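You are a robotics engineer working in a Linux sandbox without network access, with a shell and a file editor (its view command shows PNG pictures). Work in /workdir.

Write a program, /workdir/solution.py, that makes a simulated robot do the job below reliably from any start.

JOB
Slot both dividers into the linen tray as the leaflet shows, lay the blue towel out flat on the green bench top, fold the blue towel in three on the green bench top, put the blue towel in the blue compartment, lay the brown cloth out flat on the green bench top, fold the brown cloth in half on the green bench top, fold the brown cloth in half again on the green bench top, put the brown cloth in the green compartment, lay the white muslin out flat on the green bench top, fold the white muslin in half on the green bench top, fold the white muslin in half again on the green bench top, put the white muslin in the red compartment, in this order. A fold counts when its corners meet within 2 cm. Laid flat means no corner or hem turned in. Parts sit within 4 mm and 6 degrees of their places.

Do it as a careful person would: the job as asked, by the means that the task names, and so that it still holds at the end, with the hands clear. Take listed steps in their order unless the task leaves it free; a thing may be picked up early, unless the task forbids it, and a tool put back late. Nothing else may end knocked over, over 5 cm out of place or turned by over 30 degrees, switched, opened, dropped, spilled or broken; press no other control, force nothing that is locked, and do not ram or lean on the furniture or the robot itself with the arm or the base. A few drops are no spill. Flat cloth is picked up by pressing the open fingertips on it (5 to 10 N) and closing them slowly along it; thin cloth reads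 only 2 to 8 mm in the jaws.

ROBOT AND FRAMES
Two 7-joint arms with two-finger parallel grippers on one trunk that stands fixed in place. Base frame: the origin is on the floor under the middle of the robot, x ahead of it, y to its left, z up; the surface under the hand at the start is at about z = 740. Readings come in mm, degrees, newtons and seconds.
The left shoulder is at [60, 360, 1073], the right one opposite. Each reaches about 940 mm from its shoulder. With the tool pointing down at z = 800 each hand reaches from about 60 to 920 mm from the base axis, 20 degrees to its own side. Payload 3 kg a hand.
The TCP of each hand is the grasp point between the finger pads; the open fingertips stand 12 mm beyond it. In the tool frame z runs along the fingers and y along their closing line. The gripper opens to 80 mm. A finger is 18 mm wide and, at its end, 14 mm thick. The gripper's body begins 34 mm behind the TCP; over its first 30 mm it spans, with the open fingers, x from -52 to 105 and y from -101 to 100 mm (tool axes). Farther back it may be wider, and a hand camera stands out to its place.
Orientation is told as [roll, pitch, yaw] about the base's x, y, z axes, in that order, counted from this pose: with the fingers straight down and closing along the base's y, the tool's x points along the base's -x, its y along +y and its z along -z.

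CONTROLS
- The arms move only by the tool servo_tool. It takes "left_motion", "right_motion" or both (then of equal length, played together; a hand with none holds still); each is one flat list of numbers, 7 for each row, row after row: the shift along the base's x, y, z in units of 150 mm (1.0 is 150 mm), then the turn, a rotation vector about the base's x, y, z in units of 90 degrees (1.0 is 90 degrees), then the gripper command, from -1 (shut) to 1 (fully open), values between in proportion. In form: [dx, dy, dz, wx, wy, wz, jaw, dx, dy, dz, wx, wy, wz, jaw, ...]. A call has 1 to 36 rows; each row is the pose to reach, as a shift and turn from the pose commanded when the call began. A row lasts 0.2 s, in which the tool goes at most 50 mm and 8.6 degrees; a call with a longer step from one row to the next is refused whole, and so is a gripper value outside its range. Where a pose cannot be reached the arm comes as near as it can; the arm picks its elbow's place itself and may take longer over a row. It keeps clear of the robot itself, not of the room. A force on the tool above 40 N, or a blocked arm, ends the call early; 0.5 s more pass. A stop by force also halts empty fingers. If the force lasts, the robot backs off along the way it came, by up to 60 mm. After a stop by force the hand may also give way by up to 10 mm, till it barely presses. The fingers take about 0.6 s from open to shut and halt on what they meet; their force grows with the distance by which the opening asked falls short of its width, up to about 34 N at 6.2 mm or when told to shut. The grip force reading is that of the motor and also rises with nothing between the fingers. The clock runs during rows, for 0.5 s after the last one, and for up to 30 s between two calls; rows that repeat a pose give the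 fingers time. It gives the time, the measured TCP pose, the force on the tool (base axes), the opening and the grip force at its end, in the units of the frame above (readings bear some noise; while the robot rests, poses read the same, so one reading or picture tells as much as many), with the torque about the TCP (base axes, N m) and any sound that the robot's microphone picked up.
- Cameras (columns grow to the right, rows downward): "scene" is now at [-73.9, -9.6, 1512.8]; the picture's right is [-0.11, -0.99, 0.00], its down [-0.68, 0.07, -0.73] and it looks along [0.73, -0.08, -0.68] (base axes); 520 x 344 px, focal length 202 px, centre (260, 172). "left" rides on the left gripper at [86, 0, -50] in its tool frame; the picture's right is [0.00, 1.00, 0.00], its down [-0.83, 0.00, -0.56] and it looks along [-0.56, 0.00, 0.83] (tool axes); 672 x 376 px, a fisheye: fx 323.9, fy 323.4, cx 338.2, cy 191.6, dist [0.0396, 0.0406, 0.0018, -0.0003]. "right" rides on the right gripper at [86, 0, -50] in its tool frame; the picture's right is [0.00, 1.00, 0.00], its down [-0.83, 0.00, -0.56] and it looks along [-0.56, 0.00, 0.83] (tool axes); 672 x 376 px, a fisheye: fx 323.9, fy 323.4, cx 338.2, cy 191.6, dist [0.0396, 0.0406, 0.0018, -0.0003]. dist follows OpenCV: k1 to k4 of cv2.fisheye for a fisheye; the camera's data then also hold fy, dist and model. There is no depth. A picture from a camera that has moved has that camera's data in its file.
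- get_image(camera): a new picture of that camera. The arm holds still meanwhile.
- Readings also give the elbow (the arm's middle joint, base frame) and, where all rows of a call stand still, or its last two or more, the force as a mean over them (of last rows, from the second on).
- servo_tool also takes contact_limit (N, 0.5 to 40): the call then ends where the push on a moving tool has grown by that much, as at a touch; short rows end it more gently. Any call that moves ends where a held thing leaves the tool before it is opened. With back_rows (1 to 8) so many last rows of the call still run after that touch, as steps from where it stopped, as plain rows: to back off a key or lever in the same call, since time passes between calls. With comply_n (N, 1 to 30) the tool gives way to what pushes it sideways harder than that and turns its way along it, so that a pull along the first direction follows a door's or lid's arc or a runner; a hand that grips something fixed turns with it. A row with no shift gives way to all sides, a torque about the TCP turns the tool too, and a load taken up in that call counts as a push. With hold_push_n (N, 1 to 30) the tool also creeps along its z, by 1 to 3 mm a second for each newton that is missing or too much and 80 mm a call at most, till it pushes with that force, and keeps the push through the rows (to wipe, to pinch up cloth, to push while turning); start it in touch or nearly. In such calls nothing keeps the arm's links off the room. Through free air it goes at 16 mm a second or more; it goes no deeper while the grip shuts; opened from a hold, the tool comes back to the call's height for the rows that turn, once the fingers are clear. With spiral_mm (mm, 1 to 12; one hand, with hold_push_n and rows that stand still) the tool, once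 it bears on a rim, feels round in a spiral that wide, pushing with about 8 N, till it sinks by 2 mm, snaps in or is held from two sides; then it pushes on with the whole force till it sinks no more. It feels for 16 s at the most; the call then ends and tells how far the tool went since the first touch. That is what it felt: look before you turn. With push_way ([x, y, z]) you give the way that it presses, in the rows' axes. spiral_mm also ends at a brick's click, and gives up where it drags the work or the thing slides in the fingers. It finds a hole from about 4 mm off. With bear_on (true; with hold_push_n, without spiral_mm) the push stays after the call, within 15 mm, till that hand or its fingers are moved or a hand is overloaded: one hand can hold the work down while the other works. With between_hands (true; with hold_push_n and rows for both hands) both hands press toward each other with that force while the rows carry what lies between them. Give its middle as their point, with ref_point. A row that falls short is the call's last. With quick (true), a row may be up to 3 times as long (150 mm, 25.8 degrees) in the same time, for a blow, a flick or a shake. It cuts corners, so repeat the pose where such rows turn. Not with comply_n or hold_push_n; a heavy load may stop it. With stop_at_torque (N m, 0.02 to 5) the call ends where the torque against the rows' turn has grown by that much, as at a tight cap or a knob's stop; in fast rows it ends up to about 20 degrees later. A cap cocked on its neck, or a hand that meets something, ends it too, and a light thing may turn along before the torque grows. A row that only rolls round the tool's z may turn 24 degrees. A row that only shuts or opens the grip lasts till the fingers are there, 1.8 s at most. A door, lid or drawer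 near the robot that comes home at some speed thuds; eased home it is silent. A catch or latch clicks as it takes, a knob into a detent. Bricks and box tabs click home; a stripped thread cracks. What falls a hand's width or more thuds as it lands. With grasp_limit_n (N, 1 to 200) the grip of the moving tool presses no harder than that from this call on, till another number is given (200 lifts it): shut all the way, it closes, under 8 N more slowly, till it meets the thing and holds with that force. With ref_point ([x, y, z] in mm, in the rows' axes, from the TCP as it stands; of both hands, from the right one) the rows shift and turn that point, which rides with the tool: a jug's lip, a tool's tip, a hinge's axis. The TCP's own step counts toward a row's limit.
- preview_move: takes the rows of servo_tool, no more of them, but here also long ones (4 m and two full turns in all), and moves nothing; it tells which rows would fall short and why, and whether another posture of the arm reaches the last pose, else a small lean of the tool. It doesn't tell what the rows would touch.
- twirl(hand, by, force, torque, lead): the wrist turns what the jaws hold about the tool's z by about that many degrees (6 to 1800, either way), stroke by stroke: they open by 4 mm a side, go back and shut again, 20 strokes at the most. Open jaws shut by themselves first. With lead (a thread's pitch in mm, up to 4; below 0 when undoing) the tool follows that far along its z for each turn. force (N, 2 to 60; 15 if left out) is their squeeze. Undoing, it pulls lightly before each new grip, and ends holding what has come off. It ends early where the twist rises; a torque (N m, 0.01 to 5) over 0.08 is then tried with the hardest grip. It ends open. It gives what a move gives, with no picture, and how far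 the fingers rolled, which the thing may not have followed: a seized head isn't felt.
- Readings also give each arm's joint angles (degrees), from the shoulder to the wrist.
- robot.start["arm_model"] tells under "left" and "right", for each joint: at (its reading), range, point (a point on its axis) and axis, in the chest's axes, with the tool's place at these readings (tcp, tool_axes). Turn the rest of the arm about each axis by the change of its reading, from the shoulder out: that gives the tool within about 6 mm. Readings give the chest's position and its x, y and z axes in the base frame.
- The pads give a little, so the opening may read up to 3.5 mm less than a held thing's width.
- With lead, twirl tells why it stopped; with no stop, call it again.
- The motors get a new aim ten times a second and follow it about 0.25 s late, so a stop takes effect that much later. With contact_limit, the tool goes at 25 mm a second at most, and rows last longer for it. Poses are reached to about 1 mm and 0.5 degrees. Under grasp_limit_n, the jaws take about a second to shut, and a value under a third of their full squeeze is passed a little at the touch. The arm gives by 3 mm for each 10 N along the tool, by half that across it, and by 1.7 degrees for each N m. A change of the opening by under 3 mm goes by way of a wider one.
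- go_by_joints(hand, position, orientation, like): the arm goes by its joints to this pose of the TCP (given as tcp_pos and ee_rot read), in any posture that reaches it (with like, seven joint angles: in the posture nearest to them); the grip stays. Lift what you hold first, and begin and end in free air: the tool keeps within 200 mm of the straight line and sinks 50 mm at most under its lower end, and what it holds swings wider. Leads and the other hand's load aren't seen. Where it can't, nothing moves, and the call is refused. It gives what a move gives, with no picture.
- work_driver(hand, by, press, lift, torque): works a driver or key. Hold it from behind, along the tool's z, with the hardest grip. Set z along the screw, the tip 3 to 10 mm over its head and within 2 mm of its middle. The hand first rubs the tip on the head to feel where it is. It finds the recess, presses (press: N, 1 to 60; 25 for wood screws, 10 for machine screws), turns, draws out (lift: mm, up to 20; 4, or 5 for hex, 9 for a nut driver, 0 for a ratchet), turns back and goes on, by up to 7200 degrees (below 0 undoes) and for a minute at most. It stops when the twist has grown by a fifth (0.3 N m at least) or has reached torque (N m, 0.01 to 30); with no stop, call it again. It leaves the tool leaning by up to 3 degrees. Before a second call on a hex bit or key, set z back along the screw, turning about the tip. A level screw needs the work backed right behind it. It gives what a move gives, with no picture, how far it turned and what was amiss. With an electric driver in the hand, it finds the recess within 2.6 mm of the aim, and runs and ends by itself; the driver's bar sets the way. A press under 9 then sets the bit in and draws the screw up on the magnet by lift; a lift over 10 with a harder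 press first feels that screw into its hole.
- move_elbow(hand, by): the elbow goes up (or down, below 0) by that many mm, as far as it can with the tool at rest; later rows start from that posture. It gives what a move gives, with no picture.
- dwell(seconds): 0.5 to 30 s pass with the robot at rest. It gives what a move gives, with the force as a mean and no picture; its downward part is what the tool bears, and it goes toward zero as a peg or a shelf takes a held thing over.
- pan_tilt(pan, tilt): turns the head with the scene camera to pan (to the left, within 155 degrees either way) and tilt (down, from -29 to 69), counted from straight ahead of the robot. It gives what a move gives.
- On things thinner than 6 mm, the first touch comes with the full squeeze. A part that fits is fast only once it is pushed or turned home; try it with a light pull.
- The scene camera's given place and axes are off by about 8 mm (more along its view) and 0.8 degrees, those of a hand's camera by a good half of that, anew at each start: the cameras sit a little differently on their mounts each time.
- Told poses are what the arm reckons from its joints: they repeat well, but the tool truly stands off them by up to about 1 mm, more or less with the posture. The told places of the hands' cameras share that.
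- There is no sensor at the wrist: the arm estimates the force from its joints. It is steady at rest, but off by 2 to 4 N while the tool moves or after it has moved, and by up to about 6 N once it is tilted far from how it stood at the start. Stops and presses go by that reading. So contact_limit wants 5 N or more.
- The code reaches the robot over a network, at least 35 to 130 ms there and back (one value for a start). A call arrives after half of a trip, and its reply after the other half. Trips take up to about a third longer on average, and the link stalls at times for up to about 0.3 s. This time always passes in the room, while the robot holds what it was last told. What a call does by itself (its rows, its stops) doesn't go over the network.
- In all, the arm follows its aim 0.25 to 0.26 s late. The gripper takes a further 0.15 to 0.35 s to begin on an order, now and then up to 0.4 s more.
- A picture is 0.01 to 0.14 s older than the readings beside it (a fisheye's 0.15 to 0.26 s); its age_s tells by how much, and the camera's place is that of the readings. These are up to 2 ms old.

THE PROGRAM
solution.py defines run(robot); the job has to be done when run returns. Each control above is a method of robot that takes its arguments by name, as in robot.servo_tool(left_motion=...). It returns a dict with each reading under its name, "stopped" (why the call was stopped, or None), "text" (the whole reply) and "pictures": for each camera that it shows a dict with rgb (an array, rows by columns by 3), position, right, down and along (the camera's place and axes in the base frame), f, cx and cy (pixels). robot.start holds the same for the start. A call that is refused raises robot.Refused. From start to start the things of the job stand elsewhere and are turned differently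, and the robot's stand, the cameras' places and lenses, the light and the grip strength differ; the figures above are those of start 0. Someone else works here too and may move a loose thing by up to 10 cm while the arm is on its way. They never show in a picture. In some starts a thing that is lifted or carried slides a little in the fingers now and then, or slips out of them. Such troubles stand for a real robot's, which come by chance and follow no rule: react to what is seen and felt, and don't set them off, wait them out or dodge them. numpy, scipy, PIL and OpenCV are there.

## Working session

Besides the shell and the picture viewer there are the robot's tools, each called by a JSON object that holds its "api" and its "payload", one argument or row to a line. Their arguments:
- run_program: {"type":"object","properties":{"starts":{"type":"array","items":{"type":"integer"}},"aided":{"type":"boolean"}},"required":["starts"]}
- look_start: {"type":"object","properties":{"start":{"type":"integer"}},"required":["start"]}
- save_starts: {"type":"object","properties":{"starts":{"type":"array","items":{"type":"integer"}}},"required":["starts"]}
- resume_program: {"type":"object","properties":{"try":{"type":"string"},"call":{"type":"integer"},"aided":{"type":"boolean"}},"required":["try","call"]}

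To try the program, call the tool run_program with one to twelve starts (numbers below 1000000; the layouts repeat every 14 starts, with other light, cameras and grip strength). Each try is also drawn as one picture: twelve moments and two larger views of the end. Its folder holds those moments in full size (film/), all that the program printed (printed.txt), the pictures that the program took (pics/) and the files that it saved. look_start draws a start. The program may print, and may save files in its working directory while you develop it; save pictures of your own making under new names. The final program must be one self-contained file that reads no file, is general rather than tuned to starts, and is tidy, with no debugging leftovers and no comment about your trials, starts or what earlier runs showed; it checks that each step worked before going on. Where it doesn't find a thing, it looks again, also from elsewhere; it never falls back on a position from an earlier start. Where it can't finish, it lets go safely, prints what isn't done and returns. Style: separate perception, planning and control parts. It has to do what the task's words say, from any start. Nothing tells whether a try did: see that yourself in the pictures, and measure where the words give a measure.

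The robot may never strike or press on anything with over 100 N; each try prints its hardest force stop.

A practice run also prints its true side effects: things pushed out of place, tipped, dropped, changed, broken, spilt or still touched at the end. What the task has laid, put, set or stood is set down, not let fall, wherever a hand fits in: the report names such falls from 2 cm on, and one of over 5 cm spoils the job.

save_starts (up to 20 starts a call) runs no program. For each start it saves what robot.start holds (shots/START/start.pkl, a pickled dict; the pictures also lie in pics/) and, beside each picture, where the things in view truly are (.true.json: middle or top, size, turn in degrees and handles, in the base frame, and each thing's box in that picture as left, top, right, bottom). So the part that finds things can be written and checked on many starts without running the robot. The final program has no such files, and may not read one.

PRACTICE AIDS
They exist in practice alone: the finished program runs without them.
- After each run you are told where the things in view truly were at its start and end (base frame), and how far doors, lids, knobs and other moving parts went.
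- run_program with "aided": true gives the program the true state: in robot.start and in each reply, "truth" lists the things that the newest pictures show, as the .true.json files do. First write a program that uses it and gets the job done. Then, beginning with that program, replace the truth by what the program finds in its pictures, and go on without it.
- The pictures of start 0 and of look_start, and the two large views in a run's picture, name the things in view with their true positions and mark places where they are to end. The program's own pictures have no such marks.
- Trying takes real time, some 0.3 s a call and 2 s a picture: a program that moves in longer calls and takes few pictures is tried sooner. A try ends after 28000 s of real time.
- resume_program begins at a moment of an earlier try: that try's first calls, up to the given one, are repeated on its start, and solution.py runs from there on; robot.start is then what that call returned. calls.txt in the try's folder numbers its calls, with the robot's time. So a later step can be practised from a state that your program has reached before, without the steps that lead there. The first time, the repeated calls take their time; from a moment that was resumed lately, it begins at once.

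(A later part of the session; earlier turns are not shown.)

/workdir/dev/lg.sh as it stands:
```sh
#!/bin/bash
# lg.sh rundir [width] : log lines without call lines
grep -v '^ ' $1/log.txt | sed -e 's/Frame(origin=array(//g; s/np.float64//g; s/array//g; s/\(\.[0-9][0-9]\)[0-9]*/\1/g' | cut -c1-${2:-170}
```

```bash
cd /workdir; for k in 0 1 2 3; do echo "== $k"; dev/lg.sh runs/015_start$k 190 | grep -v 'survey\|rough\|\] tray\|^$\|hang\|Trace' ; done | sed 's/w *[0-9]*\]/]/'
```

```text
== 0
[ 13    11s ] LAYOUT 0
[ 20    21s ] fine [ 783.8, -335.8]), yaw=(-2.08)) {'centre': [783.0, -336.0, 761.0], 'yaw': -92.0, 'tilt': 0}
[ 25    34s ] entered [-0.5  0.8  0.4]
[ 26    36s ] sunk [ 3.1 -0.8  0.2]
[ 31    43s ] SEATED {'centre': [759.0, -575.0, 767.0], 'yaw': -90.0, 'tilt': 0}
[ 38    52s ] fine [ 919. , -205.3]), yaw=(-86.41)) {'centre': [917.0, -207.0, 761.0], 'yaw': 4.0, 'tilt': 0}
[ 43    65s ] entered [ 0.6 -0.7 -0.6]
[ 44    68s ] sunk [ 0.4 -2.2 -0.1]
[ 48    73s ] SEATED {'centre': [759.0, -486.0, 767.0], 'yaw': 0.0, 'tilt': 0}
[ 51    75s ] LOOK brown area 0.33 box [736.1  63.1] -88 [210.1 184.8] ([[823, 69, 741], [734, 164, 767], [641, 83, 741], [829, -28, 741]], 0.35, 804.0)
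[ 56    86s ] pinch {'left': (3.2, ([734.5,  56. , 758.9]), 0, 0)}
[ 62    95s ] LOOK blue area 0.23 box [ 666.6 -186.5] 89 [224.5 180.9] ([[754, -91, 752], [655, -137, 741], [665, -208, 794], [711, -249, 741]], 0.24, 796.0)
[ 62    95s ] tips [([757, -96], 0)] 6
[ 63    95s ] preview left hand would fall short: row 4, 5 (row 4: the arm is stretched; short by 67.0 mm and 247.0 degrees; another posture of the arm reaches the last pose)
[ 64    95s ] ACT pair (0, None) 0.26
[ 69   109s ] pinch {'left': (2.5, ([ 738.6, -112.9,  759.4]), -80, 18), 'right': (3.2, ([ 637.9, -275. ,  755.3]), -8, 0)}
[ 71   117s ] taut 179 -> 322 [2.5, 3.2] side 1.0
[ 78   126s ] LOOK blue area 0.41 box [834.5 -82.7] -88 [338.6 221.3] ([[925, 76, 762], [717, 4, 743], [890, -178, 765], [803, -212, 743]], 0.39, 793.0)
[ 78   126s ] tips [([720, 3], 1), ([808, -210], 3), ([935, 77], 0)] 6
[ 79   126s ] ACT pair (1, 3) 0.3
[ 83   134s ] pinch {'left': (2.8, ([744.2,   0.6, 754. ]), -55, 0), 'right': (0.0, ([ 830.4, -199.4,  755.8]), 79, 0)}
[ 88   139s ] LOOK blue area 0.41 box [864.4 -79.9] -70 [346.5 204.7] ([[883, 104, 754], [716, 7, 753], [881, -173, 762], [800, -213, 743]], 0.4, 793.0)
[ 88   139s ] tips [([803, -210], 3), ([888, 105], 0), ([723, 10], 1)] 6
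[ 89   139s ] ACT pair (0, 3) 0.62
[ 94   148s ] pinch {'left': (1.8, ([883.4,  85.2, 757.6]), -167, 38), 'right': (0.0, ([ 825.5, -198.3,  755.9]), 78, 0)}
[100   155s ] LOOK blue area 0.42 box [861.7 -78.6] -67 [348.6 208.4] ([[876, 91, 766], [705, 5, 753], [873, -172, 764], [798, -214, 743]], 0.41, 787.0)
[100   155s ] tips [([804, -211], 3), ([713, 7], 1)] 6
[101   155s ] preview right hand would fall short: row 4 (row 4: the arm is stretched; short by 66.0 mm and 241.0 degrees; another posture of the arm reaches the last pose)
[102   155s ] ACT pair (1, 3) -0.6
[107   168s ] pinch {'left': (2.5, ([734.6,   5.2, 754.6]), -66, 0), 'right': (0.0, ([ 827.5, -199.8,  755.8]), 76, 0)}
[112   173s ] LOOK blue area 0.43 box [857.4 -78.7] -64 [350.7 219.5] ([[868, 93, 765], [697, -7, 743], [869, -171, 763], [796, -214, 743]], 0.41, 789.0)
[112   173s ] END
== 1
[ 13    12s ] LAYOUT 1
[ 20    22s ] fine [ 765.8, -243.1]), yaw=(-2.54)) {'centre': [767.0, -244.0, 761.0], 'yaw': -93.0, 'tilt': 0}
[ 25    36s ] entered [ 0.7 -0.2  0.3]
[ 26    38s ] sunk [ 2.7 -0.5 19.6]
[ 27    55s ] spiral [ 3.4  0.1 19.4]
[ 29    60s ] SETBACK the long divider did not find its slots
[ 40    74s ] fine [ 795. , -242.8]), yaw=(-2.81)) {'centre': [795.0, -244.0, 761.0], 'yaw': -93.0, 'tilt': 0}
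[ 45    87s ] entered [0.8 0.  0.1]
[ 46    89s ] sunk [ 2.9 -0.9 19.7]
[ 47   106s ] spiral [ 3.1 -1.4 19.6]
[ 49   111s ] SETBACK the long divider did not find its slots
[ 60   126s ] fine [ 792.9, -243.2]), yaw=(-2.81)) {'centre': [794.0, -245.0, 761.0], 'yaw': -93.0, 'tilt': 0}
[ 64   136s ] SETBACK stopped in row 8 (right hand): the held thing left the tool; the commanded pose is now the measured one
[ 75   150s ] fine [ 782.9, -233.1]), yaw=(-0.98)) {'centre': [784.0, -234.0, 761.0], 'yaw': -91.0, 'tilt': 0}
[ 80   163s ] entered [-0.5  0.1 -0.4]
[ 81   165s ] sunk [ 3.2 -0.5 20. ]
[ 82   182s ] spiral [ 3.6  0.  19.8]
[ 84   187s ] SETBACK the long divider did not find its slots
[ 95   200s ] fine [ 795.4, -244.1]), yaw=(-2.78)) {'centre': [796.0, -245.0, 761.0], 'yaw': -93.0, 'tilt': 0}
[100   214s ] entered [ 0.2  0.2 -0.2]
[101   217s ] sunk [2.2 0.3 0.6]
[106   224s ] SEATED {'centre': [787.0, -476.0, 767.0], 'yaw': -92.0, 'tilt': 0}
[113   233s ] fine [870.3, -70.3]), yaw=(80.20)) {'centre': [872.0, -72.0, 761.0], 'yaw': -10.0, 'tilt': 0}
[118   248s ] entered [-0.6 -0.4  0. ]
[119   251s ] sunk [-0.5 -2.  -0.5]
[123   256s ] SEATED {'centre': [788.0, -388.0, 767.0], 'yaw': -2.0, 'tilt': 0}
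[126   258s ] LOOK brown area 0.36 box [730.2 162. ] -82 [225.7 187.1] ([[821, 200, 741], [735, 267, 767], [635, 155, 741], [835, 87, 742]], 0.38, 803.0)
[131   271s ] pinch {'left': (3.1, ([720.9, 150.7, 759.6]), 0, 0)}
[137   280s ] LOOK blue area 0.28 box [ 709.3 -102.8] -70 [232.4 216.9] ([[780, 25, 743], [694, -36, 741], [650, -92, 775], [830, -178, 741]], 0.29, 802.0)
[137   280s ] tips [([828, -175], 3), ([776, 25], 0)] 7
[138   280s ] ACT pair (0, 3) 1.0
[143   294s ] pinch {'left': (3.9, ([754.2,  -4.2, 760.1]), -100, 0), 'right': (2.3, ([ 806.6, -168.4,  753.5]), 114, 0)}
[145   302s ] taut 160 -> 324 [3.9, 2.3] side 1.0
[152   312s ] LOOK blue area 0.70 box [825.3   8.3] 77 [351.3 287.3] ([[911, 176, 747], [732, 114, 743], [648, -131, 741], [925, -195, 741]], 0.66, 779.0)
[152   312s ] tips [([651, -127], 2), ([922, -191], 3), ([912, 168], 0)] 5
[153   312s ] preview right hand would fall short: row 3, 4 (row 3: the arm would meet the other arm; short by 4.0 mm and 2.0 degrees; another posture of the arm reaches the last pose)
[154   312s ] ACT pair (None, 2) 0.35
[159   325s ] pinch {'left': (2.6, ([736.3, 122.1, 756.9]), -99, 0), 'right': (2.3, ([ 674.6, -115.3,  753.8]), 76, 0)}
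[161   330s ] taut 233 -> 253 [2.3, 2.3] side -1.0
[163   334s ] SETBACK the left hand fell short
[168   339s ] LOOK blue area 0.27 box [711.1  22. ] -15 [352.3 124.5] ([[511, 73, 727], [677, 3, 771], [890, 14, 741], [853, -55, 742]], 0.3, 789.0)
[168   339s ] tips [([850, -65], 3), ([889, 14], 2)] 3
[169   339s ] ACT pair (None, 3) 0.28
[173   347s ] pinch {'left': (3.9, ([641.6,  81.9, 756.6]), -22, 0), 'right': (3.6, ([836.3, -43.1, 757.1]), 52, 20)}
[175   352s ] taut 219 -> 254 [3.9, 3.6] side 1.0
[177   356s ] SETBACK the left hand fell short
[182   362s ] LOOK blue area 0.28 box [714.2 -30.5] -8 [319.8 132.6] ([[581, 25, 741], [626, -75, 741], [856, 14, 745], [841, -13, 751]], 0.28, 815.0)
[182   362s ] tips [([625, -70], 1), ([854, 15], 2)] 4
[183   362s ] preview right hand would fall short: row 4, 5 (row 4: the arm is stretched; short by 75.0 mm and 265.0 degrees; another posture of the arm reaches the last pose)
[184   362s ] preview left hand would fall short: row 4 (row 4: the arm would meet the other arm; short by 79.0 mm and 46.0 degrees; another posture of the arm reaches the last pose) r
[185   362s ] preview right hand would fall short: row 4, 5 (row 4: the arm would meet the other arm; short by 77.0 mm and 299.0 degrees; another posture of the arm reaches the last po
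[186   362s ] preview right hand would fall short: row 4, 5 (row 4: the arm is stretched; short by 67.0 mm and 253.0 degrees; another posture of the arm reaches the last pose)
[189   364s ] LOOK blue area 0.28 box [713.8 -30.4] -8 [321.3 132.6] ([[581, 25, 741], [626, -75, 741], [856, 14, 745], [841, -13, 751]], 0.28, 815.0)
[189   364s ] END
== 2
[ 13    12s ] LAYOUT 2
[ 20    21s ] fine [ 786.5, -338.3]), yaw=(1.37)) {'centre': [787.0, -335.0, 761.0], 'yaw': -88.0, 'tilt': 0}
[ 25    35s ] entered [0.4 0.6 1.6]
[ 26    37s ] sunk [ 2.5  0.6 20. ]
[ 27    54s ] spiral [ 4.9  0.8 20.1]
[ 29    58s ] SETBACK the long divider did not find its slots
[ 40    72s ] fine [ 815.9, -341. ]), yaw=(1.52)) {'centre': [816.0, -338.0, 761.0], 'yaw': -89.0, 'tilt': 0}
[ 45    86s ] entered [ 0.4 -0.   0.2]
[ 46    88s ] sunk [2.8 0.3 0.3]
[ 51    95s ] SETBACK the long divider does not sit in its slots
[ 61   106s ] fine [ 913.9, -193. ]), yaw=(66.68)) {'centre': [913.0, -191.0, 761.0], 'yaw': -23.0, 'tilt': 0}
[ 66   120s ] entered [0.4 0.4 0.3]
[ 67   122s ] sunk [ 0.1 -1.7  1. ]
[ 71   128s ] SEATED {'centre': [773.0, -490.0, 767.0], 'yaw': 0.0, 'tilt': 0}
[ 74   130s ] LOOK brown area 0.37 box [789.5  77.9] -85 [217.2 192.5] ([[876, 143, 741], [755, 180, 768], [690, 69, 741], [893, -3, 742]], 0.38, 788.0)
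[ 79   142s ] pinch {'left': (4.0, ([780.9,  69.5, 759.6]), 0, 0)}
[ 85   150s ] LOOK blue area 0.28 box [ 655.3 -189.4] -85 [240.7 207.6] ([[741, -86, 741], [646, -120, 741], [622, -197, 794], [769, -284, 741]], 0.28, 794.0)
[ 85   150s ] tips [([766, -279], 3), ([737, -85], 0)] 6
[ 86   150s ] ACT pair (0, 3) 0.98
[ 90   158s ] pinch {'left': (3.0, ([722.1, -99.6, 758.1]), -85, 8), 'right': (2.5, ([ 745.7, -269.3,  754.2]), 107, 0)}
[ 92   166s ] taut 159 -> 330 [2.8, 2.2] side 1.0
[ 99   175s ] LOOK blue area 0.55 box [866.4 -70.2] 63 [347.6 280.5] ([[907, 104, 747], [800, 79, 741], [664, -161, 741], [920, -264, 741]], 0.53, 787.0)
[ 99   175s ] tips [([667, -160], 2), ([924, -263], 3), ([912, 100], 0), ([803, 76], 1)] 7
[100   175s ] ACT pair (1, 2) 0.97
[104   183s ] pinch {'left': (2.5, ([828.1,  69.7, 756.1]), -63, 15), 'right': (2.5, ([ 692.4, -154. ,  753.9]), 61, 0)}
[106   190s ] taut 250 -> 364 [2.5, 2.5] side -1.0
[113   200s ] LOOK blue area 0.98 box [692.2 -95.4] -89 [416.8 297.7] ([[826, 117, 741], [544, 99, 741], [554, -306, 744], [843, -299, 741]], 0.96, 753.0)
[123   214s ] LOOK blue area 1.00 box [745.4 -95.1] -88 [415.7 300.3] ([[876, 118, 741], [588, 95, 741], [606, -307, 743], [895, -298, 741]], 0.97, 750.0)
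[123   214s ] FLAT after 2
[123   214s ] edge [43.5  0. ] -2
[131   224s ] LOOK blue area 0.99 box [ 704. -103.] -90 [415.3 297.3] ([[846, 105, 741], [559, 99, 741], [562, -310, 743], [850, -305, 741]], 0.97, 752.0)
[131   224s ] edge [3.5 0. ] 0
<run_path>.Setback: stopped in row 10 (left hand): the arm was blocked (arm near the other arm); the commanded pose is now the measured one
[132   228s ] END
== 3
[ 13    13s ] LAYOUT 3
[ 20    23s ] fine [ 763.6, -333.4]), yaw=(2.96)) {'centre': [763.0, -334.0, 761.0], 'yaw': -87.0, 'tilt': 0}
[ 25    37s ] entered [-0.2  0.4  0.2]
[ 26    38s ] sunk [ 3.3  0.5 19.9]
[ 27    56s ] spiral [ 4.5  1.3 19.6]
[ 29    61s ] SETBACK the long divider did not find its slots
[ 40    75s ] fine [ 792.6, -330.8]), yaw=(2.92)) {'centre': [792.0, -332.0, 761.0], 'yaw': -87.0, 'tilt': 0}
[ 45    88s ] entered [0.2 0.2 0.5]
[ 46    90s ] sunk [ 2.3 -0.5 15.1]
[ 47   107s ] spiral [ 3.  -0.1 14.6]
[ 49   112s ] SETBACK the long divider did not find its slots
[ 60   126s ] fine [ 791.7, -331.8]), yaw=(3.12)) {'centre': [792.0, -333.0, 761.0], 'yaw': -87.0, 'tilt': 0}
[ 65   140s ] entered [0.  0.9 0.6]
[ 66   142s ] sunk [3.1 0.2 0.7]
[ 71   149s ] SEATED {'centre': [769.0, -569.0, 767.0], 'yaw': -90.0, 'tilt': 0}
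[ 78   158s ] fine [ 890.8, -214.6]), yaw=(-63.29)) {'centre': [890.0, -216.0, 761.0], 'yaw': 27.0, 'tilt': 0}
[ 83   170s ] entered [ 0.4  0.3 -0.9]
[ 84   171s ] sunk [ 0.4 -2.1 33.5]
[ 85   189s ] spiral [-0.5 -7.4 26.5]
[ 87   194s ] SETBACK the short divider did not find its slots
[ 98   206s ] fine [ 718.2, -335. ]), yaw=(2.57)) {'centre': [718.0, -336.0, 761.0], 'yaw': -87.0, 'tilt': 0}
[104   223s ] entered [0.1 0.3 0.1]
[105   225s ] sunk [-0.4 -2.2 -0.2]
[109   230s ] SEATED {'centre': [769.0, -487.0, 767.0], 'yaw': -1.0, 'tilt': 0}
[112   233s ] LOOK brown area 0.34 box [787.4  74.8] -85 [212.  185.7] ([[876, 143, 741], [755, 180, 768], [690, 69, 741], [893, -3, 742]], 0.38, 788.0)
[116   241s ] pinch {'left': (6.2, ([780. ,  64.7, 758.1]), 0, 0)}
[122   250s ] LOOK blue area 0.23 box [ 699.6 -181.7] 40 [214.2 198.9] ([[763, -83, 742], [663, -123, 741], [628, -143, 768], [775, -251, 741]], 0.24, 791.0)
[122   250s ] tips [([772, -249], 3), ([758, -85], 0)] 8
[123   250s ] ACT pair (0, 3) 0.95
[127   258s ] pinch {'left': (3.1, ([ 740.6, -103.5,  760.4]), -80, 15), 'right': (2.3, ([ 749.2, -243.3,  753.8]), 119, 0)}
[129   268s ] taut 128 -> 315 [3.1, 2.3] side 1.0
[136   277s ] LOOK blue area 0.56 box [843.6 -67.5] 74 [322.1 285.1] ([[929, 63, 796], [779, 85, 743], [667, -156, 741], [937, -258, 741]], 0.55, 796.0)
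[136   277s ] tips [([670, -152], 2), ([937, -251], 3), ([783, 85], 1)] 4
[137   277s ] ACT pair (1, 2) 0.99
[142   291s ] pinch {'left': (2.3, ([807.3,  77.1, 754.4]), -69, 5), 'right': (2.3, ([ 695.1, -148.3,  753.5]), 59, 0)}
[144   298s ] taut 240 -> 384 [2.0, 2.3] side -1.0
[151   308s ] LOOK blue area 0.97 box [ 693.6 -107.9] -88 [413.1 289.1] ([[831, 106, 741], [551, 89, 755], [559, -319, 742], [841, -307, 741]], 0.96, 761.0)
[159   319s ] LOOK blue area 0.98 box [ 745.7 -105.7] -88 [411.8 300.8] ([[876, 109, 741], [592, 87, 749], [607, -317, 741], [892, -306, 741]], 0.97, 758.0)
[159   319s ] FLAT after 2
[159   319s ] edge [43.7  0. ] -2
[167   330s ] LOOK blue area 0.98 box [ 702.7 -112. ] -89 [407.4 297.7] ([[843, 99, 741], [561, 88, 752], [564, -321, 741], [850, -311, 741]], 0.97, 760.0)
[167   330s ] edge [2.1 0. ] -1
<run_path>.Setback: stopped in row 11 (left hand): the arm was blocked (arm near the other arm); the commanded pose is now the measured one
[168   334s ] END
```

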